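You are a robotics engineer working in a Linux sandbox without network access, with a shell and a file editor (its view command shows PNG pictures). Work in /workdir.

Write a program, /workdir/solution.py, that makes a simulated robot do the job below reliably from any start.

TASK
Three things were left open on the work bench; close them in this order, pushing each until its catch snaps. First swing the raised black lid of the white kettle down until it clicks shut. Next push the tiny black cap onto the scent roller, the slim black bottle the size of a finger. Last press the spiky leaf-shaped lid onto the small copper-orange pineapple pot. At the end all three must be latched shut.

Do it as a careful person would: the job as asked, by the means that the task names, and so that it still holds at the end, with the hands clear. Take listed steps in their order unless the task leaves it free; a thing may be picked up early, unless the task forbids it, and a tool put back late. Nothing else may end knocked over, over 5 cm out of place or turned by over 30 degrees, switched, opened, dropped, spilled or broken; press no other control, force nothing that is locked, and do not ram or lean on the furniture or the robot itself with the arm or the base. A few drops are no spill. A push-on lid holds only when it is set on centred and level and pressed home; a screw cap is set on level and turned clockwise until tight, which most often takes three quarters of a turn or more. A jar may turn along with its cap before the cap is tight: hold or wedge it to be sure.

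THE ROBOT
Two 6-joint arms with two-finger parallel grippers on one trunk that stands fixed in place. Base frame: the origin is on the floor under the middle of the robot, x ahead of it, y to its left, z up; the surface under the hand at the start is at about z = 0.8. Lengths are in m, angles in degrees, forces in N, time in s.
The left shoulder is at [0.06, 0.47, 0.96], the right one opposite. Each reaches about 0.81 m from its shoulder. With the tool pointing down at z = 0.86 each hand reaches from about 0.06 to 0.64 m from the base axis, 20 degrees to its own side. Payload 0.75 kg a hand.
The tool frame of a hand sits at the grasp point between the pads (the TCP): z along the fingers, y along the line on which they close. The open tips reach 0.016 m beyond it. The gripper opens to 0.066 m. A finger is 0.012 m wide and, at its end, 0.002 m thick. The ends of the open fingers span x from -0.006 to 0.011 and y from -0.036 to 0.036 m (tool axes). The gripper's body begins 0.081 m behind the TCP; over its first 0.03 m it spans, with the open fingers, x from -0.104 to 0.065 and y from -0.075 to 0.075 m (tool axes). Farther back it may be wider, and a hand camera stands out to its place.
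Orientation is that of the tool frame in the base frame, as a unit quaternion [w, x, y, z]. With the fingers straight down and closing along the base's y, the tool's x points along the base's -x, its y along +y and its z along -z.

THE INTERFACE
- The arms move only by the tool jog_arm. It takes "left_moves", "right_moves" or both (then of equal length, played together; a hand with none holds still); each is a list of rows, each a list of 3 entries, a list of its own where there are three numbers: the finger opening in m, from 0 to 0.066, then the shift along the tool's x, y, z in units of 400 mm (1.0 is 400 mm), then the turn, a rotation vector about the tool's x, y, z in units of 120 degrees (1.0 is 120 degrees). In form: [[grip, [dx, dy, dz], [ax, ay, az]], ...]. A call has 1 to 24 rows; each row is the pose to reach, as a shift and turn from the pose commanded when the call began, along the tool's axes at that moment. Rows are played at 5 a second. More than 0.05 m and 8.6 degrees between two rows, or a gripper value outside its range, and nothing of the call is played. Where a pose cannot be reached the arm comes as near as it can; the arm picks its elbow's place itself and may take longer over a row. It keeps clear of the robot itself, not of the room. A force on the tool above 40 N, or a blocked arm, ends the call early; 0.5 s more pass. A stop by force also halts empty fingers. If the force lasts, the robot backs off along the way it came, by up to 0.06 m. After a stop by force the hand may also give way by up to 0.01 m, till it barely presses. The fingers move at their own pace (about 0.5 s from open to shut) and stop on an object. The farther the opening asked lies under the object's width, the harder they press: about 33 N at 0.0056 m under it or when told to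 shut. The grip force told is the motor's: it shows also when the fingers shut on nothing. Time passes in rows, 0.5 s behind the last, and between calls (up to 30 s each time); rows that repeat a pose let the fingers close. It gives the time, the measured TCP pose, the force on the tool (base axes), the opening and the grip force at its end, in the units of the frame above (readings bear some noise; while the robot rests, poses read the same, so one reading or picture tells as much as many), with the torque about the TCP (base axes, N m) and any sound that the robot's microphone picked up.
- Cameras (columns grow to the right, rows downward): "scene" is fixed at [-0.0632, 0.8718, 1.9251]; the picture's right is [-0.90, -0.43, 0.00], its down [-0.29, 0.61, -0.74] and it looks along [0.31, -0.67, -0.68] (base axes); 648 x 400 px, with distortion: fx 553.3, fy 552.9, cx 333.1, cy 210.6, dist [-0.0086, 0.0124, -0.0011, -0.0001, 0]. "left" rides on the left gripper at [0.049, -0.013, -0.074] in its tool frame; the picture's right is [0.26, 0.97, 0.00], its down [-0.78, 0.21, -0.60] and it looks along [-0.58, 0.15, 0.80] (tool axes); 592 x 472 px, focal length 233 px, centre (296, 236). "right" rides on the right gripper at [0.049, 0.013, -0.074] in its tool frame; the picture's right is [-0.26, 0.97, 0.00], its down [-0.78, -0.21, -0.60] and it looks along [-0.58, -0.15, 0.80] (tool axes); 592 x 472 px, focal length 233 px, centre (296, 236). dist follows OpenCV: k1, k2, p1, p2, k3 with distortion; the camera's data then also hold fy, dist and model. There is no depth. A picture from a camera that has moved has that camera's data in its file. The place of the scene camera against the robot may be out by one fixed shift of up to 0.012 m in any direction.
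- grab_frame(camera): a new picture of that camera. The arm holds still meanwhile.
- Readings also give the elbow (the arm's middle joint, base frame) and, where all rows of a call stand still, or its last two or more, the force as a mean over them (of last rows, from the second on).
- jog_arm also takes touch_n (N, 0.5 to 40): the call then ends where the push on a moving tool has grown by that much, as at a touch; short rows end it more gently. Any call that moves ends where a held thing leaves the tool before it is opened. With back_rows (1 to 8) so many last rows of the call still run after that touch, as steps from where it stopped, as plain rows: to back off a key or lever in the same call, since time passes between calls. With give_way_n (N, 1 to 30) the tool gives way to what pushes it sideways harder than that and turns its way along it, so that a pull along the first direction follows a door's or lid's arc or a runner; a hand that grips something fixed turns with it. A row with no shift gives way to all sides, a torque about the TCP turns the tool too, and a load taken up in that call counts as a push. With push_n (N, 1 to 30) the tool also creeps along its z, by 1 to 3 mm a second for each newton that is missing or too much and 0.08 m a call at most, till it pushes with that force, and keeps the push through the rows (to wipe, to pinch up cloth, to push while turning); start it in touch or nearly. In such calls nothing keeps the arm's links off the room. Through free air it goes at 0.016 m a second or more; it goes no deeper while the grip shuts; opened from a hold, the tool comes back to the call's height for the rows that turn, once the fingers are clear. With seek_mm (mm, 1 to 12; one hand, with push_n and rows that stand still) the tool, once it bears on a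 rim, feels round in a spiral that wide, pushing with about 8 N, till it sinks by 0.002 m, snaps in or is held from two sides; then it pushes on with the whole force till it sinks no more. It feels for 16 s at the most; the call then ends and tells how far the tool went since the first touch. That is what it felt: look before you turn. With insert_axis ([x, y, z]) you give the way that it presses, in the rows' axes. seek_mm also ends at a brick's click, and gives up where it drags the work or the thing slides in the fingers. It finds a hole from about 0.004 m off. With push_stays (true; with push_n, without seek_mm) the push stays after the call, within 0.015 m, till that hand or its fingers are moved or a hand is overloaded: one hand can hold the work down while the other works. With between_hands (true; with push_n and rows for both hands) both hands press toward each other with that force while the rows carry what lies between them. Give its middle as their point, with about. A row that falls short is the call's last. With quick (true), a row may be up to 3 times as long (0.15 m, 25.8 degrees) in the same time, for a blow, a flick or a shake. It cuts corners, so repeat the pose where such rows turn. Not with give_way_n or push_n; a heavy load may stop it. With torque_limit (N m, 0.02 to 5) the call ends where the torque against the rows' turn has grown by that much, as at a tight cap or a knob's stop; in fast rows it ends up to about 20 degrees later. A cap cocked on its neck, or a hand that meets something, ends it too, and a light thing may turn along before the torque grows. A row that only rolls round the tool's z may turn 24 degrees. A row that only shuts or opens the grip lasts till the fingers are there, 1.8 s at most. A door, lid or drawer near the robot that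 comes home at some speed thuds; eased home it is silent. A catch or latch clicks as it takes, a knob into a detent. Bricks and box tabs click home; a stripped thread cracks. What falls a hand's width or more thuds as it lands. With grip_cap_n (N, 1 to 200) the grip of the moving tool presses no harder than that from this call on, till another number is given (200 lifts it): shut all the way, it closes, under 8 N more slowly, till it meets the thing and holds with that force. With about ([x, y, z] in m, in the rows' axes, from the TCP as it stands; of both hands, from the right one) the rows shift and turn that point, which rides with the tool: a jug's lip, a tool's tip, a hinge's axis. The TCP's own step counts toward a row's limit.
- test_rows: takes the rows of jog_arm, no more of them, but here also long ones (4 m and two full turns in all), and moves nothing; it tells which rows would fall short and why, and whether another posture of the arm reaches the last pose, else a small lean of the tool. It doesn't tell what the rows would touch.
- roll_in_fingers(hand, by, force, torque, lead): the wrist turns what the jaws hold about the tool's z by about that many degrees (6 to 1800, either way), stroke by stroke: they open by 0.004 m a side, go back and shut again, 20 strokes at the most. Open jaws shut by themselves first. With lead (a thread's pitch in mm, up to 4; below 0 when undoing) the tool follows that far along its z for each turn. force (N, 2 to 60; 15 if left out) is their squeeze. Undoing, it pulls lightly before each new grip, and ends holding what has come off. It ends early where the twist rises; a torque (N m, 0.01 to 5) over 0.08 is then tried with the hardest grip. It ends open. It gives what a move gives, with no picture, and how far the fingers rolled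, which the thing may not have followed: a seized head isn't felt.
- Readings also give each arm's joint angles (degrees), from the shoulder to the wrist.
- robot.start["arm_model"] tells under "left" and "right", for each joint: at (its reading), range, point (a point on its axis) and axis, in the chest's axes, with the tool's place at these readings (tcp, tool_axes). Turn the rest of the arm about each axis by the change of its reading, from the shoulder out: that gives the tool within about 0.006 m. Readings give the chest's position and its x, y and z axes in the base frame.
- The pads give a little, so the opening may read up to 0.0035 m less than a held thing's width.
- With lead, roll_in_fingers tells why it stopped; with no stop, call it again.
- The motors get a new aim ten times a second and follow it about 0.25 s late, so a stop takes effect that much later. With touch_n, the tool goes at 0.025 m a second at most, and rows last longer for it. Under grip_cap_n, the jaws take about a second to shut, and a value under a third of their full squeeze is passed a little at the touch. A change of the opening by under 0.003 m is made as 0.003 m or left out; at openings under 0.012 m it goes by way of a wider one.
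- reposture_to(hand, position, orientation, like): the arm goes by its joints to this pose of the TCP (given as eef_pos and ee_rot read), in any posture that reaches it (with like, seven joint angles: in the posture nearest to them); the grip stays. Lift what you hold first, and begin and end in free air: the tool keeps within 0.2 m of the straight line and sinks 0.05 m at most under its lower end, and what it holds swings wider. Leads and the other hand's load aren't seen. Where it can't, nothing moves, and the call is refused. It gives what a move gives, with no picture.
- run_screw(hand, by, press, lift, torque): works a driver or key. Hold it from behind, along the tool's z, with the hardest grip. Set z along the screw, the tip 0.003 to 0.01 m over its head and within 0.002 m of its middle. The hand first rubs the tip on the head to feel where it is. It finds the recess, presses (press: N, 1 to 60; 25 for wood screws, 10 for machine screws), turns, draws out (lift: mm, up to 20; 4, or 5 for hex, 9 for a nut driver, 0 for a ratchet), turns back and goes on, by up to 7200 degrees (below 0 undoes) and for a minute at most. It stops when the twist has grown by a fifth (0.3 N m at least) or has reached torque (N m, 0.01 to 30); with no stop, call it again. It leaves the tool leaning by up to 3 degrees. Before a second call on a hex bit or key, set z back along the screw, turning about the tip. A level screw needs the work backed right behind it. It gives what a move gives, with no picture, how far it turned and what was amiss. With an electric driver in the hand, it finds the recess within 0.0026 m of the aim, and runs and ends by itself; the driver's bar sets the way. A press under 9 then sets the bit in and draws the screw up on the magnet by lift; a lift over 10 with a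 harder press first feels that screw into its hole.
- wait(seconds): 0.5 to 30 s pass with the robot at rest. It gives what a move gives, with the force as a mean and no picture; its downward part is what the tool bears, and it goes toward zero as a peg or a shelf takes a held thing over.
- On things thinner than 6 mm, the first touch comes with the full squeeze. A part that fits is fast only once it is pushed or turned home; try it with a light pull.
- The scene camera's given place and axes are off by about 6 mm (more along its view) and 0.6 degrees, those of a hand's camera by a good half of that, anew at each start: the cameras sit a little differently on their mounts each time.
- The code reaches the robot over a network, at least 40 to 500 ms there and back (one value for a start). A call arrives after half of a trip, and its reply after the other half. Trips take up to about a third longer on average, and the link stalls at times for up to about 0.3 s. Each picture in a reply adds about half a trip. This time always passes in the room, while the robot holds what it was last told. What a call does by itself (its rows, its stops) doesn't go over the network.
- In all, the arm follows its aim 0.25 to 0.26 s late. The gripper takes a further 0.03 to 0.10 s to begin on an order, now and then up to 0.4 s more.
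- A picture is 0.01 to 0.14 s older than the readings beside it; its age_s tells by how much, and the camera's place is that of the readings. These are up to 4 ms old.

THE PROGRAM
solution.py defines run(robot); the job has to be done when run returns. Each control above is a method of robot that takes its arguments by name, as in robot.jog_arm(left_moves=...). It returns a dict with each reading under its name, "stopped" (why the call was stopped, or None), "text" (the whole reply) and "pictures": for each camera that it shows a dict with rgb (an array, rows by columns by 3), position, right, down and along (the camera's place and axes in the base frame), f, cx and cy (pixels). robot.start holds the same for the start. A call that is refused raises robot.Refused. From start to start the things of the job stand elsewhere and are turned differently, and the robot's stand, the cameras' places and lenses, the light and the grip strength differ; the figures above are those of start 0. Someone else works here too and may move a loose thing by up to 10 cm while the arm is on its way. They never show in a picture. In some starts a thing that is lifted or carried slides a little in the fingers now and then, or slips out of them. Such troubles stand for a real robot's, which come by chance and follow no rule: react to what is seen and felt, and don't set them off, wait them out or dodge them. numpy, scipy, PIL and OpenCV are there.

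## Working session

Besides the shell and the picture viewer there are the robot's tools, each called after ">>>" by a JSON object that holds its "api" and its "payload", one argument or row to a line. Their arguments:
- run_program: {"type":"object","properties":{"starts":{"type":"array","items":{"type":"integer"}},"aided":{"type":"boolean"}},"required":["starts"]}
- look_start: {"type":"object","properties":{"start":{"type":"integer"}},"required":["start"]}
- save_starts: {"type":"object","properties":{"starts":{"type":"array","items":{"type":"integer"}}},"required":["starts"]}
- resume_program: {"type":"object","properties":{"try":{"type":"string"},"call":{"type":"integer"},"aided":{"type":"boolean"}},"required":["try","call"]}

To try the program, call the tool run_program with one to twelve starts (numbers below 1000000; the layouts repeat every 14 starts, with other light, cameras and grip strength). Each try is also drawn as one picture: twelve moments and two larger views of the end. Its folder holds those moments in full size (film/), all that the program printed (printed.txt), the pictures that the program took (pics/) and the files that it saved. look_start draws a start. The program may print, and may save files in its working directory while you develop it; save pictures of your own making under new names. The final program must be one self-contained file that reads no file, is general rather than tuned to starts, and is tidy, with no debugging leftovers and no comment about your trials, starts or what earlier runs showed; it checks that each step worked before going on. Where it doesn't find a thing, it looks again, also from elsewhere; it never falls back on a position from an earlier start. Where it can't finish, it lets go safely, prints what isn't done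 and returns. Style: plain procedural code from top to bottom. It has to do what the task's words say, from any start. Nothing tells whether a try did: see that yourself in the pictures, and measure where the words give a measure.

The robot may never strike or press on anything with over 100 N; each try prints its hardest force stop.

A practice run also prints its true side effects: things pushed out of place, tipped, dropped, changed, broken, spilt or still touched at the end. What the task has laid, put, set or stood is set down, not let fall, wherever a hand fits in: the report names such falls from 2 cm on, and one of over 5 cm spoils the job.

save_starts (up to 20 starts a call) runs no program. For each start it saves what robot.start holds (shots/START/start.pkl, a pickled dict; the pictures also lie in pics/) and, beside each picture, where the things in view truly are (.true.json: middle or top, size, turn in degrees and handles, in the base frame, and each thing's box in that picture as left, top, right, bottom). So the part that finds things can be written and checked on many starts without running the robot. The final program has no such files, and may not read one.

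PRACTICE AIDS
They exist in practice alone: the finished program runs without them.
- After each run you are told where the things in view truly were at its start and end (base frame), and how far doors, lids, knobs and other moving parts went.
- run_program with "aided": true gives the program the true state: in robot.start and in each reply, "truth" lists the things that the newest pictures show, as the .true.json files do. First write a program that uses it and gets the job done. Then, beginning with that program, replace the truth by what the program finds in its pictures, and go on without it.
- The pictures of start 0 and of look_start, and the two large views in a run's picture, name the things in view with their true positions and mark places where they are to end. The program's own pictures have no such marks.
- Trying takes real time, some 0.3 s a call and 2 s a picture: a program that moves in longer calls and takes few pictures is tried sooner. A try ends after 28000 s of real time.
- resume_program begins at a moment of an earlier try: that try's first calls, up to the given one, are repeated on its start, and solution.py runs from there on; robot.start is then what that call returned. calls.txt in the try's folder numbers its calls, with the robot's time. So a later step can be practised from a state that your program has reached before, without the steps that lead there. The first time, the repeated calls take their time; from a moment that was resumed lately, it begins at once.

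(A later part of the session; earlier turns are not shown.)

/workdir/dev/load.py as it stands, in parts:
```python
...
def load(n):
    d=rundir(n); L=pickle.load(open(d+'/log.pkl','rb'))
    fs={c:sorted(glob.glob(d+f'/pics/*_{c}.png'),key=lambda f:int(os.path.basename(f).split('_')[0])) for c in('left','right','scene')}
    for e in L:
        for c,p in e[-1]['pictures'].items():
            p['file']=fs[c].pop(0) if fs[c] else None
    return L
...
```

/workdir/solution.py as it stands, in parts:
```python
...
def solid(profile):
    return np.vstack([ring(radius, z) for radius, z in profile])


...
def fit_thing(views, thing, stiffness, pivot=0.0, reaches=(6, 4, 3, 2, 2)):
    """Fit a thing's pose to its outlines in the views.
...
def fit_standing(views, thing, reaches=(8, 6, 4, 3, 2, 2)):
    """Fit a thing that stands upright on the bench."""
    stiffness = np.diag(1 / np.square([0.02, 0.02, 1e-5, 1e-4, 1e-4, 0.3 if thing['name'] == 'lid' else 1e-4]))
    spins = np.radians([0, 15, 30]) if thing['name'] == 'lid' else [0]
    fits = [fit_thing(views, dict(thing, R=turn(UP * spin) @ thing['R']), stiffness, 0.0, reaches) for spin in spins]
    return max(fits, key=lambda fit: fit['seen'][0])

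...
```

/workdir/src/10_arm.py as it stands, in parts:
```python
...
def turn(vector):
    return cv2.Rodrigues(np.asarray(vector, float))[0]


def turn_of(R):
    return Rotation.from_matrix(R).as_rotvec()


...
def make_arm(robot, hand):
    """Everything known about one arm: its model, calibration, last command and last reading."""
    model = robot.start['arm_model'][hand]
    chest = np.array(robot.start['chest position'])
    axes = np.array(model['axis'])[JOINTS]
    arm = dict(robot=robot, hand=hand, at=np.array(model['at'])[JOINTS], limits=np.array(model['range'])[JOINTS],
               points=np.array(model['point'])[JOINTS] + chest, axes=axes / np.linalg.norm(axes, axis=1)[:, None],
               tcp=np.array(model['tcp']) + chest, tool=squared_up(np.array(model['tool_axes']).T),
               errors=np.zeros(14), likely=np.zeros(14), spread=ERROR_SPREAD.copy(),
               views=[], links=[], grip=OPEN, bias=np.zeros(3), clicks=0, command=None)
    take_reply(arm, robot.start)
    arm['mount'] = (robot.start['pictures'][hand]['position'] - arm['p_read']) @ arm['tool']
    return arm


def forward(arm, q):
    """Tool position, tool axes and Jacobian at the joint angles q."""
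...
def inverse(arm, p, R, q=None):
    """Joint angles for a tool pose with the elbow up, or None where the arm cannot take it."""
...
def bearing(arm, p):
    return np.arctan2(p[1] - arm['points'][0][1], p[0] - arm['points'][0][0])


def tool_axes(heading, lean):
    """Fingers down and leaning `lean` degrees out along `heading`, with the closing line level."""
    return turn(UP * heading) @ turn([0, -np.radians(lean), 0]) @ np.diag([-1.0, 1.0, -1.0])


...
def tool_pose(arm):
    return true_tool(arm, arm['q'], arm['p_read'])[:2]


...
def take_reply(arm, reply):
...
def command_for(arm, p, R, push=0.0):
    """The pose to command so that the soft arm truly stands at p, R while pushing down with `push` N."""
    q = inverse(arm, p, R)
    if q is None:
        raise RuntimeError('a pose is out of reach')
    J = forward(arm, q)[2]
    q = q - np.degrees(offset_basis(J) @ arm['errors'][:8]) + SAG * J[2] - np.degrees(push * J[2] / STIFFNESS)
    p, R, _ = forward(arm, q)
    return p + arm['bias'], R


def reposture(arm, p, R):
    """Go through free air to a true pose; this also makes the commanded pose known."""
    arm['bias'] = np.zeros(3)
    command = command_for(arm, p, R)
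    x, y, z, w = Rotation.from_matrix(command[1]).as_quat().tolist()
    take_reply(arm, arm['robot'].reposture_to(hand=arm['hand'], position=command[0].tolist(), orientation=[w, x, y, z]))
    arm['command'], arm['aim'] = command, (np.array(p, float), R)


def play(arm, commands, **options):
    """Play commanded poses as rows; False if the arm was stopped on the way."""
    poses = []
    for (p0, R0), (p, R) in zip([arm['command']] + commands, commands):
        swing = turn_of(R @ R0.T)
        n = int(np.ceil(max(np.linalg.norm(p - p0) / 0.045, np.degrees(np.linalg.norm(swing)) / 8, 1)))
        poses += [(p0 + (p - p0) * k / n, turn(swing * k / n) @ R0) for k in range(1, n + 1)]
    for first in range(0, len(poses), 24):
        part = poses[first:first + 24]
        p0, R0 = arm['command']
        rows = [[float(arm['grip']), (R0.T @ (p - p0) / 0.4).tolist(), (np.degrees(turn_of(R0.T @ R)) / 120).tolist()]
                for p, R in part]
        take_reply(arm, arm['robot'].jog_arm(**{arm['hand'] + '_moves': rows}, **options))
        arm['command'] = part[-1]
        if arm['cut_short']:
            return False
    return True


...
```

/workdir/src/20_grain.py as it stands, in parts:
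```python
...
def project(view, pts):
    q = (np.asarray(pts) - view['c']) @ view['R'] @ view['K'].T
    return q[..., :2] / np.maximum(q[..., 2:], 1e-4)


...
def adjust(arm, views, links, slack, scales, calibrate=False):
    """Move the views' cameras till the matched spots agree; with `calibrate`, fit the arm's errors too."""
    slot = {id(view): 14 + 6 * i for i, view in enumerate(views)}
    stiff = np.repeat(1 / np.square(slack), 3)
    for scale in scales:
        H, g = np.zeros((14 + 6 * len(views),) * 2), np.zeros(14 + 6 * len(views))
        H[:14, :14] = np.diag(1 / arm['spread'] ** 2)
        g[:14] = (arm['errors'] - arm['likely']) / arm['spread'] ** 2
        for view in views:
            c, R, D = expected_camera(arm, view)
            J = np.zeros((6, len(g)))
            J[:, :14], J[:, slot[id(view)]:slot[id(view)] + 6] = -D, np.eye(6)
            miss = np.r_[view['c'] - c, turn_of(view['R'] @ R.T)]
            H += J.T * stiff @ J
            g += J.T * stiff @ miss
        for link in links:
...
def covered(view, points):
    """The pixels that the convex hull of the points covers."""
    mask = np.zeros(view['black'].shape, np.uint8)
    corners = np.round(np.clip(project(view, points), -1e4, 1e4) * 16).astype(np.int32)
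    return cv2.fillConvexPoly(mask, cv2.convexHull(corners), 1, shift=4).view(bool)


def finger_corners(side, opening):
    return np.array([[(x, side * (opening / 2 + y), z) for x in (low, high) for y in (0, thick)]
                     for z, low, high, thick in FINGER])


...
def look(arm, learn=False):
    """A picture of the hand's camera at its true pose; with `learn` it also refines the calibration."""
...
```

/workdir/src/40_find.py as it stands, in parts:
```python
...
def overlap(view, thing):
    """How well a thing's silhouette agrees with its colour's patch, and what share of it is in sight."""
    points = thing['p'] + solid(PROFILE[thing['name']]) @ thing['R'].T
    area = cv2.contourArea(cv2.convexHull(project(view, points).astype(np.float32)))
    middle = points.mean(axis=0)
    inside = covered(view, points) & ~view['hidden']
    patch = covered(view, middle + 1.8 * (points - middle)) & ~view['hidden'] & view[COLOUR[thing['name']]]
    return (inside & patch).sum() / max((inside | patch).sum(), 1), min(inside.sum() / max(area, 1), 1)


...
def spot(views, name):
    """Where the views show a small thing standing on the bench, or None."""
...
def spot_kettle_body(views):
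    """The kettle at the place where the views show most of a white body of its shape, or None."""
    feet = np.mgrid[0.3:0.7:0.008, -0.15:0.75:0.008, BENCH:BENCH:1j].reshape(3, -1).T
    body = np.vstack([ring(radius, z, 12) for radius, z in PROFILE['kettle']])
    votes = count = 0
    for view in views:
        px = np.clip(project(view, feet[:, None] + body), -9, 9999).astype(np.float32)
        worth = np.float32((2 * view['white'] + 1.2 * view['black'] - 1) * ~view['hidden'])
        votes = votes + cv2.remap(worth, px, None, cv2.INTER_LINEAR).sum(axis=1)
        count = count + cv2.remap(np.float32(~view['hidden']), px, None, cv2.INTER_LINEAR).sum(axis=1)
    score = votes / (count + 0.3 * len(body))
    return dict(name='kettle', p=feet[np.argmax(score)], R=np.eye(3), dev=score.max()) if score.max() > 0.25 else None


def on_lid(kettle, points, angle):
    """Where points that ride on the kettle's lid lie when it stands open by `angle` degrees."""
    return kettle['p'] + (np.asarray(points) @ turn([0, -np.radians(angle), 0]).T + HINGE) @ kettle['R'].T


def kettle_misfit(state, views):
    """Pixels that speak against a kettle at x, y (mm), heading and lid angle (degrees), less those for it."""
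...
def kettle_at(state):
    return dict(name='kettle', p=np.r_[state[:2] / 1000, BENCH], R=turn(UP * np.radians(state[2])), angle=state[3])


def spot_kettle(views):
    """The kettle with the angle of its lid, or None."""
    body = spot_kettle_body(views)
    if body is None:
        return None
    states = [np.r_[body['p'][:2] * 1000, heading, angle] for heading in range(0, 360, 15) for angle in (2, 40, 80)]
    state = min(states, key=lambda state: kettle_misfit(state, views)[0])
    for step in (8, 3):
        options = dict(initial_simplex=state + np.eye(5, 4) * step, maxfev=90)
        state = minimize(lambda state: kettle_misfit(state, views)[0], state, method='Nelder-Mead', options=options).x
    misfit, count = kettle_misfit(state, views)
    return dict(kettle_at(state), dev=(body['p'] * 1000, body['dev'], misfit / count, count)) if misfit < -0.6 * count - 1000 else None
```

View /workdir/v/a.png

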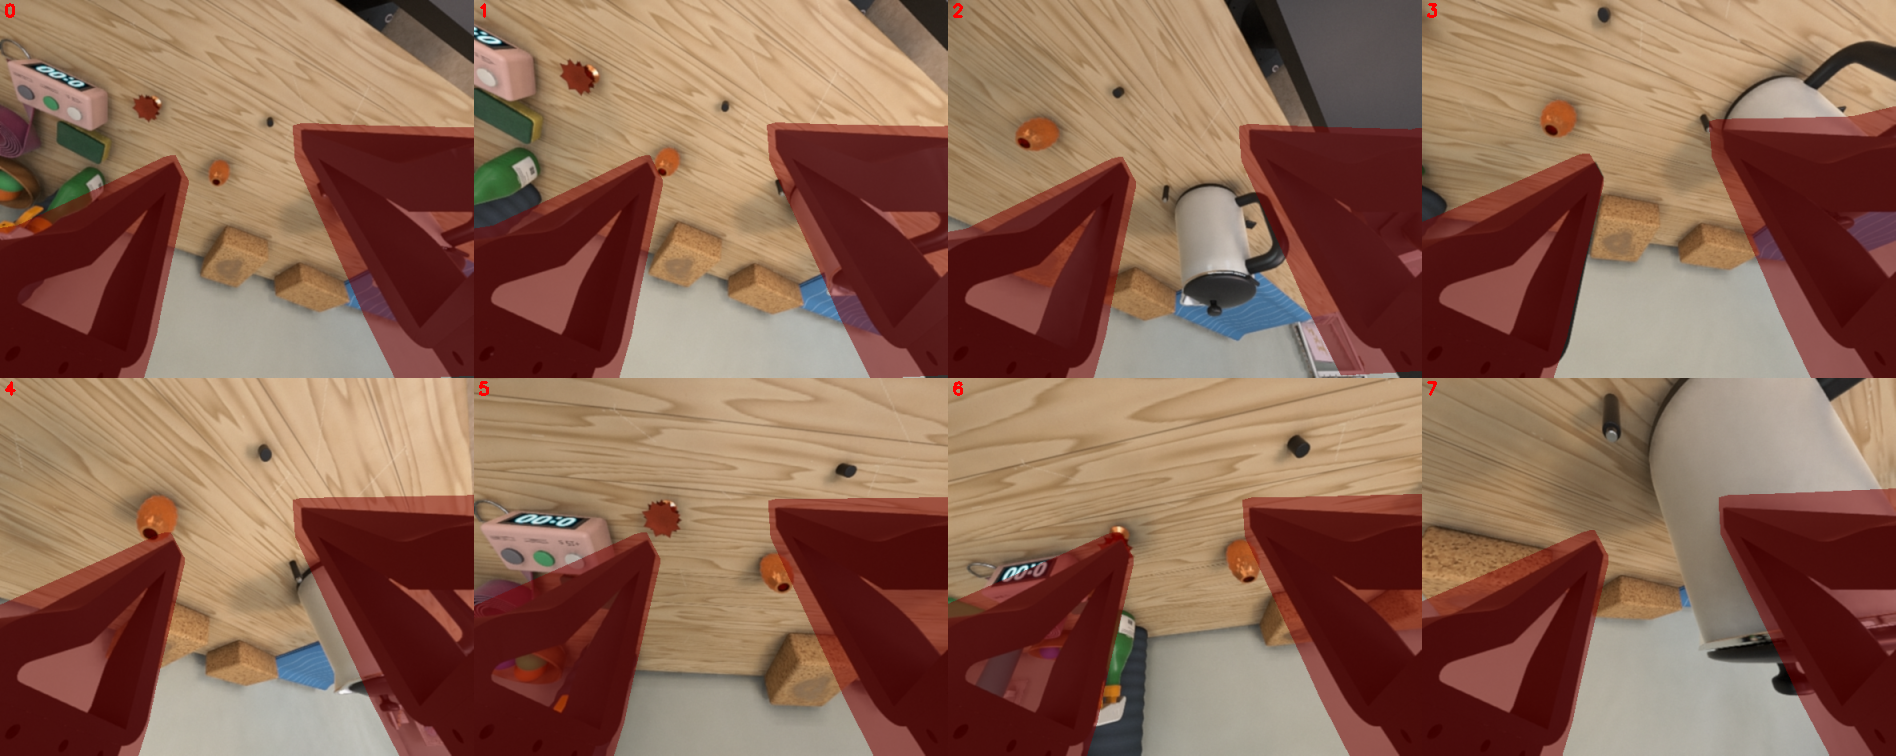

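```bash
cd /workdir; export OMP_NUM_THREADS=1
cat > src/00_head.py <<'E'
"""Close the kettle, cap the scent roller and press the lid onto the pineapple pot.

The arm readings are some degrees off, so each arm first calibrates itself on the grain of the bench.
The things are then located by fitting their shapes to the hand cameras' pictures.
Lengths are in m, joint angles in degrees, rotation vectors in radians.
"""
import cv2
import numpy as np
from scipy.optimize import minimize
from scipy.spatial.transform import Rotation

BENCH = 0.8
UP = np.array([0.0, 0.0, 1.0])
OPEN = 0.066
JOINTS = [0, 1, 3, 4, 5, 6]
SAG = np.array([0.0, 1.9, 0.7, 0.0, 0.0, 0.0])
STIFFNESS = np.array([40.0, 140.0, 180.0, 50.0, 40.0, 10.0])

# Five joint zeros, three bends under gravity, and the shift and turn of the camera on its mount.
ERROR_SPREAD = np.r_[np.radians([1, 1, 4, 4, 4, 0.5, 0.5, 1]), [0.003] * 3, np.radians([0.3] * 3)]

# The hand in tool axes: a finger's sections (z, x from, x to, thickness) and the body's boxes (x from, x to,
# half width, z from, z to), the spot of the pads that grips, and the fingertips.
FINGER = [(0.017, -0.006, 0.011, 0.004), (-0.014, -0.011, 0.019, 0.011), (-0.044, -0.016, 0.027, 0.018),
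          (-0.053, -0.018, 0.034, 0.04), (-0.066, -0.018, 0.034, 0.04)]
HAND = [(-0.024, 0.024, 0.075, -0.112, -0.08), (-0.036, 0.036, 0.04, -0.2, -0.08),
        (-0.11, -0.04, 0.024, -0.155, -0.1), (0.04, 0.065, 0.025, -0.095, -0.068)]
PADS = np.array([0.001, 0.0, 0.009])
TIPS = np.array([0.003, 0.0, 0.016])

# Radius against height above the foot.
PROFILE = dict(cap=[(0.0065, 0.0), (0.0065, 0.0207)],
               roller=[(0.00665, 0.0), (0.00665, 0.0416)],
               lid=[(0.0085, 0.0), (0.0135, 0.007), (0.0215, 0.0458)],
               pot=[(0.0178, 0.004), (0.0222, 0.012), (0.0236, 0.022), (0.0236, 0.032), (0.0218, 0.044),
                    (0.0186, 0.054), (0.0144, 0.061), (0.012, 0.0658)],
               kettle=[(0.078, 0.0145), (0.074, 0.055), (0.0695, 0.1), (0.063, 0.145), (0.0565, 0.193)])
COLOUR = dict(cap='black', roller='black', lid='copper', pot='copper')
HEIGHT = dict(cap=0.0207, roller=0.048, lid=0.0458, pot=0.066)
GRIP_HEIGHT = dict(cap=0.0155, lid=0.036)
GRIP_WIDTH = dict(cap=0.013, lid=0.04)
SEAT_DEPTH = 0.006

# The kettle from its foot, with x toward the spout: hinge, handle, and upright posts (x, y, radius, height)
# that enclose it.
HINGE = np.array([-0.062, 0.0, 0.199])
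HANDLE = np.array([(-0.06, 0, 0.178), (-0.1, 0, 0.178), (-0.12, 0, 0.165), (-0.127, 0, 0.14),
                   (-0.124, 0, 0.08), (-0.115, 0, 0.055), (-0.095, 0, 0.044), (-0.08, 0, 0.044)])
KETTLE_POSTS = [(0, 0, 0.08, 0.05), (0, 0, 0.074, 0.1), (0, 0, 0.069, 0.15), (0, 0, 0.063, 0.205),
                (0.013, 0, 0.013, 0.226), (-0.095, 0, 0.018, 0.19), (-0.122, 0, 0.016, 0.18),
                (0.06, 0, 0.018, 0.2), (-0.055, 0.097, 0.022, 0.03)]

# Where each hand looks over its part of the bench: tool position, lean, and heading against the arm's own.
STATIONS = dict(
    left=[((0.34, 0.45, 1.15), 0, 0), ((0.37, 0.49, 1.14), 0, 0), ((0.33, 0.42, 1.19), 0, -10),
          ((0.43, 0.40, 1.15), 8, -30), ((0.44, 0.31, 1.14), 12, -60), ((0.34, 0.26, 1.14), 25, -10),
          ((0.30, 0.16, 1.14), 20, 25), ((0.37, 0.21, 1.17), 15, -5)],
    right=[((0.34, -0.24, 1.12), 0, 0), ((0.36, -0.19, 1.08), 0, 0), ((0.33, -0.12, 1.07), 5, 10),
           ((0.42, -0.08, 1.07), 22, 5), ((0.46, -0.22, 1.02), 20, 25), ((0.43, -0.35, 1.0), 0, 0),
           ((0.44, -0.31, 0.99), 22, -20)])
MORE_STATIONS = dict(
    left=[((0.40, 0.42, 1.16), 20, 30), ((0.36, 0.36, 1.17), 10, 0), ((0.42, 0.28, 1.16), 20, -20),
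          ((0.32, 0.12, 1.15), 25, 10), ((0.36, 0.14, 1.15), 25, 45)],
    right=[((0.40, -0.46, 1.07), 5, 0), ((0.50, -0.34, 1.06), 25, 10), ((0.52, -0.18, 1.06), 28, 0),
           ((0.46, -0.04, 1.07), 28, -10), ((0.34, -0.02, 1.07), 12, 0), ((0.38, -0.16, 1.07), 5, -20)])
E
python - <<'E'
p='src/10_arm.py'; s=open(p).read()
s=s.replace("""               errors=np.zeros(14), likely=np.zeros(14), spread=ERROR_SPREAD.copy(),
               views=[], links=[], grip=OPEN, bias=np.zeros(3), clicks=0, command=None)""","""               errors=np.zeros(14), views=[], links=[], things={}, held=None,
               grip=OPEN, bias=np.zeros(3), clicks=0, command=None)""")
s=s.replace('"""Everything known about one arm: its model, calibration, last command and last reading."""','"""Everything known to one arm: its model, calibration, last command and reading, and the things it saw."""')
a=s.index("def play(")
s=s[:a]+'''def play(arm, commands):
    """Play commanded poses as rows."""
    poses = []
    for (p0, R0), (p, R) in zip([arm['command']] + commands, commands):
        swing = turn_of(R @ R0.T)
        n = int(np.ceil(max(np.linalg.norm(p - p0) / 0.045, np.degrees(np.linalg.norm(swing)) / 8, 1)))
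        poses += [(p0 + (p - p0) * k / n, turn(swing * k / n) @ R0) for k in range(1, n + 1)]
    for first in range(0, len(poses), 24):
        part = poses[first:first + 24]
        p0, R0 = arm['command']
        rows = [[float(arm['grip']), (R0.T @ (p - p0) / 0.4).tolist(), (np.degrees(turn_of(R0.T @ R)) / 120).tolist()]
                for p, R in part]
        take_reply(arm, arm['robot'].jog_arm(**{arm['hand'] + '_moves': rows}))
        arm['command'] = part[-1]
        if arm['cut_short']:
            raise RuntimeError('the arm was stopped')


def glide(arm, p, R=None, pace=0.025, rest=0):
    """Move the tool in a straight line to a true pose."""
    p0, R0 = arm['aim']
    R = R0 if R is None else R
    swing = turn_of(R @ R0.T)
    n = int(np.ceil(max(np.linalg.norm(p - p0) / pace, np.degrees(np.linalg.norm(swing)) / 6, 1)))
    commands = [command_for(arm, p0 + (p - p0) * k / n, turn(swing * k / n) @ R0) for k in range(1, n + 1)]
    arm['aim'] = (np.array(p, float), R)
    play(arm, commands + commands[-1:] * rest)


def shift_by(arm, shift, pace=0.006):
    p, R = arm['command']
    n = int(np.linalg.norm(shift) / pace) + 1
    arm['aim'] = (arm['aim'][0] + shift, arm['aim'][1])
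    play(arm, [(p + shift * k / n, R) for k in range(1, n + 1)])


def lower(arm, point, goal, tolerance, step=0.003):
    """Bring a point that rides on the tool down onto a goal, steering it by the readings."""
    for _ in range(14):
        p, R = tool_pose(arm)
        miss = goal - p - R @ point
        if miss[2] > -0.0007 and np.linalg.norm(miss[:2]) < tolerance:
            break
        shift_by(arm, np.r_[0.8 * miss[:2], np.clip(miss[2], -max(step, -0.5 * miss[2]), 0.003)])
    print('   lower', _, mm(miss), arm['force'])  # DEV
    arm['aim'] = (tool_pose(arm)[0], arm['aim'][1])


def press(arm, most):
    """Push straight down, harder and harder, till a catch is heard; True if one was."""
    before = arm['clicks']
    p, R = arm['command']
    p0, R0 = command_for(arm, *arm['aim'])
    for force in range(3, most + 1, 3):
        pushes = [command_for(arm, *arm['aim'], force + more) for more in (-3, -1.5, 0, 0, 0, 0, -3)]
        play(arm, [(p + p1 - p0, R1 @ R0.T @ R) for p1, R1 in pushes])
        print('   push', force, mm(tool_pose(arm)[0] - arm['aim'][0]), arm['force'])  # DEV
        if arm['clicks'] > before:
            break
    play(arm, [(p, R)])
    return arm['clicks'] > before


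def set_grip(arm, opening):
    arm['grip'] = opening
    play(arm, [arm['command']] * 4)
'''
s=s.replace("""    p, R, _ = forward(arm, q)
    return p + arm['bias'], R
""","""    return forward(arm, q)[:2]
""").replace("    arm['bias'] = np.zeros(3)\n","").replace(" bias=np.zeros(3),","")
open(p,'w').write(s)
p='src/20_grain.py'; s=open(p).read()
s=s.replace("np.diag(1 / arm['spread'] ** 2)","np.diag(1 / ERROR_SPREAD ** 2)").replace("(arm['errors'] - arm['likely']) / arm['spread'] ** 2","arm['errors'] / ERROR_SPREAD ** 2")
open(p,'w').write(s)
p='src/40_find.py'; s=open(p).read()
s=s.replace("""    inside = covered(view, points) & ~view['hidden']
""","""    inside = covered(view, points) & ~view['hidden'] & ~view['white']
""")
s=s.replace("""    return dict(name='kettle', p=feet[np.argmax(score)], R=np.eye(3), dev=score.max()) if score.max() > 0.25 else None
""","""    return feet[np.argmax(score)]
""").replace('''"""The kettle at the place where the views show most of a white body of its shape, or None."""''','''"""The place where the views show most of a white body of the kettle's shape."""''')
s=s[:s.index("def spot_kettle(views)")]+'''def fit_kettle(views, kettle):
    """The kettle's place, heading and lid angle fitted to the views, or None if they don't show it there."""
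    state = np.r_[kettle['p'][:2] * 1000, np.degrees(turn_of(kettle['R'])[2]), kettle['angle']]
    for step in (15, 6, 3):
        options = dict(initial_simplex=state + np.eye(5, 4) * step, maxfev=80)
        state = minimize(lambda state: kettle_misfit(state, views)[0], state, method='Nelder-Mead', options=options).x
    misfit, count = kettle_misfit(state, views)
    print('kettle', state.round(1), round(misfit / max(count, 1), 2), count)  # DEV
    return kettle_at(state) if misfit < -0.5 * count - 500 else None


def spot_kettle(views):
    foot = spot_kettle_body(views)
    states = [np.r_[foot[:2] * 1000, heading, angle] for heading in range(0, 360, 15) for angle in (2, 40, 80)]
    return fit_kettle(views, kettle_at(min(states, key=lambda state: kettle_misfit(state, views)[0])))
'''
open(p,'w').write(s)
E
cat > src/50_plan.py <<'E'


# ---------------------------------------------------------------- choosing how to hold the hand

def finger_points(opening):
    sections = np.concatenate([finger_corners(side, opening) for side in (-1, 1)], axis=1)
    sections = np.concatenate([sections, (sections[:, [0, 1, 4, 5]] + sections[:, [2, 3, 6, 7]]) / 2], axis=1)
    return np.linspace(sections[:-1], sections[1:], 5).reshape(-1, 3)


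def body_points():
    return np.vstack([np.mgrid[x0:x1:4j, -y:y:9j, z0:z1:4j].reshape(3, -1).T for x0, x1, y, z0, z1 in HAND])


def posts(thing):
    """Upright cylinders (middle, radius, top) that enclose a thing."""
    if thing['name'] == 'kettle':
        return [((thing['p'] + thing['R'] @ [x, y, 0])[:2], radius, BENCH + top) for x, y, radius, top in KETTLE_POSTS]
    points = thing['p'] + solid(PROFILE[thing['name']] + [(0.0, HEIGHT[thing['name']])]) @ thing['R'].T
    middle = (points.min(axis=0) + points.max(axis=0))[:2] / 2
    return [(middle, np.linalg.norm(points[:, :2] - middle, axis=1).max(), points[:, 2].max())]


def obstacles(arm, *left_out):
    return [post for name, thing in arm['things'].items() if name not in left_out for post in posts(thing)]


def clearance(points, cylinders):
    return min([np.maximum(np.linalg.norm(points[:, :2] - middle, axis=1) - radius, points[:, 2] - top).min()
                for middle, radius, top in cylinders], default=1.0)


def seen_free(arm, points):
    """Which of the points some view shows against bare wood."""
    pixels = [np.clip(project(view, points[None]), -9, 9999).astype(np.float32) for view in arm['views']]
    return np.any([cv2.remap(view['wood'], px, None, cv2.INTER_NEAREST)[0] for view, px in zip(arm['views'], pixels)], axis=0)


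def strain(arm, p, R):
    """Large where the elbow is nearly stretched or the wrist is nearly straight or much twisted."""
    q = inverse(arm, p, R)
    if q is None:
        return np.inf
    return (max(68 - q[2], 0) / 8) ** 2 + (max(24 - q[4], 0) / 7) ** 2 + (q[3] / 35) ** 2 + (q[5] / 70) ** 2


def stance(arm, goal, lean, opening, cylinders):
    """The cost and the tool axes of the best heading for having the pads at a goal."""
    fingers, body = finger_points(opening), body_points()
    options = []
    for swing in range(-90, 91, 10):
        R = tool_axes(bearing(arm, goal) + np.radians(swing), lean)
        p = goal - R @ PADS
        cost = (strain(arm, p, R) + strain(arm, p + UP * 0.04, R)) / 2
        cost += (max(0.02 - clearance(p + np.vstack([fingers, body]) @ R.T, cylinders), 0) / 0.004) ** 2
        points = p + fingers @ R.T
        cost += 150 * np.mean((points[:, 2] < BENCH + 0.07) & ~seen_free(arm, points))
        options.append((cost + ((lean - 18) / 14) ** 2, R))
    return min(options, key=lambda option: option[0])


def roomy(name):
    """The opening with which the fingers go round a thing."""
    return min(GRIP_WIDTH[name] * 1.2 + 0.018, OPEN)


def seat_of(base):
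    return base['p'] + UP * (HEIGHT[base['name']] - SEAT_DEPTH)


def plan_grip(arm, top, base):
    """The lean that suits both picking up and setting on, and the tool axes for picking up."""
    lift = UP * GRIP_HEIGHT[top['name']]
    options = []
    for lean in (10, 14, 18, 22, 26, 30, 35, 40):
        picking, R = stance(arm, top['p'] + lift, lean, roomy(top['name']), obstacles(arm, top['name']))
        setting, _ = stance(arm, seat_of(base) + lift, lean, roomy(top['name']), obstacles(arm, top['name'], base['name']))
        options.append((picking + setting, lean, R))
    print('plan', [(o[1], round(o[0], 1)) for o in options])  # DEV
    return min(options, key=lambda option: option[0])[1:]
E
cat > src/60_look.py <<'E'


# ---------------------------------------------------------------- looking around

def rise(arm, z):
    """Go straight up to a height, if the tool is below it."""
    if arm['aim'][0][2] < z - 0.005:
        shift_by(arm, UP * (z - arm['aim'][0][2]), pace=0.015)


def survey(arm, stations):
    views = []
    for p, lean, swing in stations:
        pose = np.array(p), tool_axes(bearing(arm, p) + np.radians(swing), lean)
        if arm['command'] is None:
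            reposture(arm, *pose)
        else:
            glide(arm, *pose, rest=1)
        views.append(look(arm, learn=True))
    print('calibration', dg(arm['errors'][:8]), mm(arm['errors'][8:11]), len(arm['views']))  # DEV
    return views


def note_things(arm, views, names):
    """Note where the views show these things; gives the names of those found."""
    found = {name: spot(views, name) for name in names}
    print('spotted', {n: t and (mm(t['p'][:2], 0), round(t['score'], 2)) for n, t in found.items()})  # DEV
    arm['things'].update({name: thing for name, thing in found.items() if thing})
    return [name for name, thing in found.items() if thing]


def hover(arm, p, height):
    """Look down on a place with the pads at a height above it."""
    goal = np.r_[p[:2], BENCH + height]
    back = turn(UP * bearing(arm, goal))[:, 0]
    goal = goal - back * max((goal - arm['points'][0]) @ back - 0.58, 0)
    R = min((stance(arm, goal, lean, OPEN, obstacles(arm)) for lean in (12, 20, 28, 36, 44)), key=lambda option: option[0])[1]
    glide(arm, goal - R @ PADS, R, rest=1)
    return look(arm, learn=True)


def confirm(arm, views, name, reaches=(8, 6, 4, 3, 2, 2)):
    """Fit a thing near its noted place; True, and the place is noted anew, if it stands there."""
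    thing = fit_standing(views, arm['things'][name], reaches)
    print(' ', name, mm(thing['p'][:2]), 'moved', mm(thing['p'] - arm['things'][name]['p'])[:2], thing['seen'].round(2))  # DEV
    if thing['seen'][0] > 0.5:
        arm['things'][name] = thing
    return thing['seen'][0] > 0.5


def locate(arm, name):
    """Measure from close by where a thing stands, searching the bench if it is not where it was seen."""
    for stations in (None, None, MORE_STATIONS['right'], STATIONS['right'][1:]):
        if stations and not note_things(arm, survey(arm, stations), [name]) or name not in arm['things']:
            continue
        views = [hover(arm, arm['things'][name]['p'], 0.16)]
        if not confirm(arm, views, name):
            note_things(arm, views, [name])
        views.append(hover(arm, arm['things'][name]['p'], 0.115))
        if confirm(arm, views[1:], name) and confirm(arm, views, name):
            return arm['things'][name]
        note_things(arm, views[1:], [name])
    raise RuntimeError(f'the {name} is not seen standing on the bench')
E
cat > src/70_kettle.py <<'E'


# ---------------------------------------------------------------- the kettle

def find_kettle(arm):
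    for stations in (STATIONS['left'], MORE_STATIONS['left']):
        kettle = spot_kettle(survey(arm, stations)[-5:])
        if kettle:
            return kettle
    raise RuntimeError('the kettle is not seen')


def inspect_kettle(arm, kettle):
    """Look down on the kettle between the open fingers and fit it again."""
    top = kettle['p'] + UP * HINGE[2]
    raised = kettle['angle'] > 15
    R = tool_axes(bearing(arm, top), 12 if raised else 6)
    arm['grip'] = OPEN
    glide(arm, top + R @ arm['mount'] * (2.2 if raised else 1.55), R, rest=1)
    kettle = fit_kettle([look(arm)], kettle)
    if kettle is None:
        raise RuntimeError('the kettle is not where it was')
    return kettle


def kettle_axes(arm, point):
    """Tool axes for touching the kettle's lid with the fingertips."""
    options = [tool_axes(bearing(arm, point), lean) for lean in (25, 32, 40, 50, 60)]
    return next((R for R in options if strain(arm, point + UP * 0.05 - R @ TIPS, R) < 1), options[-1])


def swing_lid(arm, kettle):
    """Bring the shut fingertips behind the raised lid and lead it down along its arc."""
    touch = [0.094, 0.022, 0.012]
    R = kettle_axes(arm, on_lid(kettle, touch, 30))
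    arc = [on_lid(kettle, touch, angle) - R @ TIPS for angle in np.arange(kettle['angle'] + 22, 28, -2.5)]
    arm['grip'] = 0.0
    glide(arm, arc[0] + UP * 0.05, R)
    glide(arm, arc[0] - UP * 0.004, pace=0.012)
    arm['aim'] = (arc[-1], R)
    play(arm, [command_for(arm, p, R) for p in arc])
    shift_by(arm, UP * 0.04, pace=0.015)


def close_kettle(arm):
    kettle = inspect_kettle(arm, find_kettle(arm))
    if kettle['angle'] > 15:
        swing_lid(arm, kettle)
        kettle = inspect_kettle(arm, dict(kettle, angle=3.0))
    if kettle['angle'] > 15:
        raise RuntimeError('the lid did not come down')
    front = on_lid(kettle, [0.092, 0.022, 0.014], 0)
    R = kettle_axes(arm, front)
    arm['grip'] = 0.0
    glide(arm, front + UP * 0.045 - R @ TIPS, R)
    lower(arm, TIPS, front, 0.002, step=0.008)
    clicked = press(arm, 18)
    shift_by(arm, UP * 0.07, pace=0.015)
    arm['things']['kettle'] = after = inspect_kettle(arm, kettle)
    if after['angle'] > (15 if clicked else kettle['angle'] - 1.8):
        raise RuntimeError('the catch did not take')
E
cat > src/80_tops.py <<'E'


# ---------------------------------------------------------------- the cap and the pineapple's lid

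def in_hand(arm, thing):
    p, R = tool_pose(arm)
    return dict(thing, p=R.T @ (thing['p'] - p), R=R.T @ thing['R'])


def held_pose(arm):
    p, R = tool_pose(arm)
    return dict(arm['held'], p=p + R @ arm['held']['p'], R=R @ arm['held']['R'])


def check_grip(arm):
    name = arm['held']['name']
    if arm['width'] < 0.4 * GRIP_WIDTH[name]:
        arm['things'][name] = dict(name=name, p=np.r_[held_pose(arm)['p'][:2], BENCH], R=np.eye(3))
        arm['held'] = None
        raise RuntimeError(f'the {name} is not in the fingers')


def refit_held(arm, view, spread):
    """Fit the held part anew; `spread` is how far it may have gone along the heading, across it and down."""
    check_grip(arm)
    across = tool_pose(arm)[1][:, 1]
    axes = np.kron(np.eye(2), np.column_stack([np.cross(across, UP), across, UP]))
    stiffness = axes @ np.diag(1 / np.square(spread)) @ axes.T
    fit = fit_thing([view], held_pose(arm), stiffness, GRIP_HEIGHT[arm['held']['name']], (10, 7, 5, 3, 2, 2))
    print('   held', mm(in_hand(arm, fit)['p']), 'change', mm((fit['p'] - held_pose(arm)['p']) @ axes[:3, :3]), 'tilt', dg(fit['R'][:, 2] @ axes[:3, :2]), fit['seen'].round(2), 'w', arm['width'], 'z', mm(fit['p'][2] - BENCH))  # DEV
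    arm['held'] = in_hand(arm, fit)


def pick(arm, name, R):
    lift = UP * GRIP_HEIGHT[name]
    arm['grip'] = roomy(name)
    glide(arm, arm['things'][name]['p'] + UP * 0.105 - R @ PADS, R)
    glide(arm, arm['things'][name]['p'] + lift + UP * 0.035 - R @ PADS, rest=1)
    if not confirm(arm, [look(arm, learn=True)], name):
        raise RuntimeError(f'the {name} is not where it was')
    lower(arm, PADS, arm['things'][name]['p'] + lift, 0.0008, step=0.004)
    if not confirm(arm, [look(arm)], name):
        raise RuntimeError(f'the {name} is not between the fingers')
    set_grip(arm, 0.0)
    view = look(arm)
    arm['held'] = in_hand(arm, arm['things'].pop(name))
    refit_held(arm, view, [0.0005, 0.002, 0.00002, 0.02, 0.003, 0.3])


def set_on(arm, base, lean):
    """Carry the held part over its base and lower it onto its seat."""
    name = arm['held']['name']
    sliding = [0.0002, 0.00005, 0.002, 0.002, 0.01, 0.01]
    rise(arm, arm['aim'][0][2] + 0.1)
    refit_held(arm, look(arm), sliding)
    seat = seat_of(arm['things'][base])
    R = stance(arm, seat + UP * GRIP_HEIGHT[name], lean, roomy(name), obstacles(arm, base))[1]
    R = turn(np.cross(R @ arm['held']['R'][:, 2], UP)) @ R
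    glide(arm, np.r_[seat[:2], BENCH + 0.098] - R @ arm['held']['p'], R)
    check_grip(arm)
    glide(arm, seat + UP * 0.026 - R @ arm['held']['p'], R, rest=1)
    view = look(arm)
    refit_held(arm, view, sliding)
    if not confirm(arm, [view], base):
        raise RuntimeError(f'the {base} is not where it was')
    seat = seat_of(arm['things'][base])
    lower(arm, arm['held']['p'], seat + UP * (SEAT_DEPTH + 0.003), 0.0005)
    refit_held(arm, look(arm), sliding)
    lower(arm, arm['held']['p'], seat + UP * (SEAT_DEPTH + 0.001), 0.0006)
    for _ in range(3):
        above = held_pose(arm)['p'][2] - seat[2]
        if above > 0.0018:
            shift_by(arm, -UP * min(above - 0.001, 0.003))
        print('   in', mm(held_pose(arm)['p'] - seat), arm['force'])  # DEV
    look(arm)  # DEV


def let_go(arm):
    if arm['held']:
        set_grip(arm, roomy(arm['held']['name']))
        arm['held'] = None
    shift_by(arm, UP * 0.07, pace=0.012)
    arm['grip'] = OPEN


def sits_on(arm, top, base):
    seat = seat_of(arm['things'][base])
    views = [hover(arm, seat, height) for height in (0.14, 0.17)]
    stiffness = np.diag(1 / np.square([0.005, 0.005, 0.0003, 0.01, 0.01, 0.3]))
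    fit = max((fit_thing(views, dict(name=top, p=seat, R=turn(UP * spin)), stiffness) for spin in (0, 0.26, 0.52)),
              key=lambda fit: fit['seen'][0])
    print('  sits', mm(fit['p'] - seat), fit['seen'].round(2))  # DEV
    if fit['seen'][0] > 0.4:
        arm['things'][top] = fit
    return fit['seen'][0] > 0.4


def put_on(arm, top, base):
    locate(arm, base)
    lean, R = plan_grip(arm, locate(arm, top), arm['things'][base])
    pick(arm, top, R)
    set_on(arm, base, lean)
    clicked = press(arm, 18)
    let_go(arm)
    if not sits_on(arm, top, base) or not clicked:
        raise RuntimeError('the catch did not take')
E
cat > src/90_main.py <<'E'


# ---------------------------------------------------------------- the job

def run(robot):
    left, right = make_arm(robot, 'left'), make_arm(robot, 'right')
    try:
        close_kettle(left)
        glide(left, np.array([0.32, 0.45, 1.15]), tool_axes(0, 5))
        views = survey(right, STATIONS['right'])
        right['things']['kettle'] = fit_kettle(views[:5], left['things']['kettle']) or left['things']['kettle']
        note_things(right, views, COLOUR)
        put_on(right, 'cap', 'roller')
        put_on(right, 'lid', 'pot')
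        glide(right, np.array([0.34, -0.3, 1.1]), tool_axes(0.5, 10))
        print('All three are latched.')
    except (RuntimeError, robot.Refused) as trouble:
        print('Not done:', trouble)
        look(right)
        if not right['held']:
            set_grip(right, OPEN); hover(right, right['aim'][0], 0.17); hover(right, right['aim'][0], 0.12)
E
cat > dev/wrap.py <<'E'

# ---- development only
import pickle, time, io, contextlib, traceback
LOG = []
class Spy:
    def __init__(s, robot):
        s.r = robot; s.start = robot.start; s.Refused = robot.Refused; s.truth = {}; s.note('start', {}, robot.start)
    def note(s, name, kw, r):
        e = dict(r); e['pictures'] = {c: {k: v for k, v in p.items() if k != 'rgb'} for c, p in r.get('pictures', {}).items()}
        for t in r.get('truth', []):
            old = s.truth.get(t['name']); s.truth[t['name']] = t
            if old and t['name'] in ('scent roller', 'roller cap', 'pineapple pot', 'pineapple lid') and (old['centre'] != t['centre'] or old['tilt'] != t['tilt']):
                print('      T', len(LOG), t['name'], t['centre'], t['tilt'])
        LOG.append((name, kw, e)); s.last = r
        odd = {k: v for k, v in r.items() if v and not k.startswith(('left_', 'right_', 'chest')) and k not in ('t', 'text', 'pictures', 'truth', 'taken', 'arm_model', 'stops so far') and 'allow' not in k}
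        if odd: print('  !!', len(LOG) - 1, r.get('t'), odd)
    def __getattr__(s, name):
        def f(**kw):
            r = getattr(s.r, name)(**kw); s.note(name, kw, r); return r
        return f
def mm(v, d=1): return np.round(np.asarray(v) * 1000, d)
def dg(v): return np.round(np.degrees(v), 1)
_run = run
def run(robot):
    np.set_printoptions(precision=4, suppress=True, linewidth=200, legacy='1.25')
    out = io.StringIO()
    try:
        with contextlib.redirect_stdout(out): _run(Spy(robot))
    finally:
        pickle.dump(LOG, open('log.pkl', 'wb')); open('dev.txt', 'w').write(out.getvalue())
        print(out.getvalue().strip().split('\n')[-1][:150])
E
cat > build.sh <<'E'
#!/bin/bash
cd /workdir
if [ "$1" = final ]; then cat src/*.py | grep -v '# DEV$' > solution.py; else cat src/*.py $1 dev/wrap.py > solution.py; fi
python -m py_compile solution.py && wc -l solution.py
E
chmod +x build.sh; ./build.sh; python -c "import numpy; print(numpy.__version__)"; cd dev; cat > a12.py <<'E'
from rp import *
mm=lambda v,d=1:np.round(np.asarray(v)*1000,d)
for s,k in ((1,[449,131,0,0]),(7,[441,83,0,0]),(9,[435,125,0,0])):
    arm,V=pickle.load(open(f'/tmp/r{s}.pkl','rb')); arm['things']={}
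    arm['things']['kettle']=fit_kettle(V[:5],kettle_at(np.array(k,float))); note_things(arm,V[:7],COLOUR)
    for a,b in (('cap','roller'),('lid','pot')):
        if b not in arm['things']: continue
        t=time.time(); lean,R=plan_grip(arm,arm['things'][a],arm['things'][b]); print(lean,inverse(arm,arm['things'][a]['p']+UP*.03,R),time.time()-t)
        g=seat_of(arm['things'][b])+UP*GRIP_HEIGHT[a]; R=stance(arm,g,lean,roomy(a),obstacles(arm,a,b))[1]; print(inverse(arm,g,R),clearance(g+body_points()@R.T,obstacles(arm,a,b)))
E
python a12.py
```

```text
1045 solution.py
2.3.5
kettle [445.8 136.2   6.4  -3.4] -0.62 26631Traceback (most recent call last):
  File "/workdir/dev/a12.py", line 5, in <module>
    arm['things']['kettle']=fit_kettle(V[:5],kettle_at(np.array(k,float))); note_things(arm,V[:7],COLOUR)
                                                                            ~~~~~~~~~~~^^^^^^^^^^^^^^^^^^
  File "/workdir/src/60_look.py", line 27, in note_things
    print('spotted', {n: t and (mm(t['p'][:2], 0), round(t['score'], 2)) for n, t in found.items()})  # DEV
                                ^^
NameError: name 'mm' is not defined
```

```bash
cd /workdir/dev; export OMP_NUM_THREADS=1; cat >> rp.py <<'E'
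def mm(v,d=1): return np.round(np.asarray(v)*1000,d)
def dg(v): return np.round(np.degrees(v),1)
np.set_printoptions(legacy='1.25')
E
python a12.py
```

```text
kettle [445.8 136.2   6.4  -3.4] -0.62 26631
spotted {'cap': (array([ 399., -169.]), 0.78), 'roller': (array([ 429., -201.]), 0.66), 'lid': (array([ 472., -391.]), 0.79), 'pot': (array([ 593., -337.]), 0.91)}
plan [(10, 1.5), (14, 1.2), (18, 1.4), (22, 2.0), (26, 3.1), (30, 5.0), (35, 9.2), (40, 13.6)]
14 [ 46.62  25.78 101.2  -15.93  46.05  65.35] 0.9316363334655762
[ 36.06  20.51 103.72  -0.01  41.82  -0.04] 0.08753576347709452
plan [(10, 0.8), (14, 0.2), (18, 0.0), (22, 0.2), (26, 1.0), (30, 3.3), (35, 7.1), (40, 10.0)]
18 [ 10.9   16.75 117.7   -0.01  27.61  -0.03] 0.9041726589202881
[13.96 30.85 78.83 -0.01 52.38 -0.04] 0.11777120684293267
kettle [450.2  78.6   3.3  -1.4] -0.76 34534
spotted {'cap': (array([ 401., -223.]), 0.69), 'roller': (array([ 447., -281.]), 0.68), 'lid': (array([ 472., -447.]), 0.75), 'pot': (array([ 512., -294.]), 0.89)}
plan [(10, 0.7), (14, 0.2), (18, 0.0), (22, 0.3), (26, 1.7), (30, 4.9), (35, 10.0), (40, 14.0)]
18 [ 35.91  17.01 117.21   0.02  27.82  -0.07] 0.9171292781829834
[ 26.05  14.91 113.61   0.02  33.52  -0.06] 0.06511238534861263
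plan [(10, 0.7), (14, 0.2), (18, 0.0), (22, 0.2), (26, 1.1), (30, 3.4), (35, 7.3), (40, 11.4)]
18 [  3.2   15.86 119.13   0.02  27.05  -0.07] 0.914104700088501
[21.3  19.58 97.5   0.01 44.97 -0.06] 0.09258573847369889
kettle [470.6 119.6   3.8  -1.5] -0.59 23479
spotted {'cap': (array([ 414., -184.]), 0.7), 'roller': (array([498.,   1.]), 0.63), 'lid': (array([ 480., -409.]), 0.76), 'pot': (array([ 557., -236.]), 0.91)}
plan [(10, inf), (14, inf), (18, 26.8), (22, 10.4), (26, 5.3), (30, 4.5), (35, 7.1), (40, 9.5)]
30 [ 36.16  19.03 118.42  25.93  14.62 -36.35] 1.833200216293335
[47.09 46.42 61.64  0.   41.97 -0.04] 0.01713009727487115
plan [(10, 0.9), (14, 0.2), (18, 0.0), (22, 0.2), (26, 1.0), (30, 3.2), (35, 7.0), (40, 10.0)]
18 [  8.23  17.44 116.51   0.    28.08  -0.04] 0.8830232620239258
[25.17 30.84 78.82  0.   52.38 -0.04] 0.11988573847369888
```

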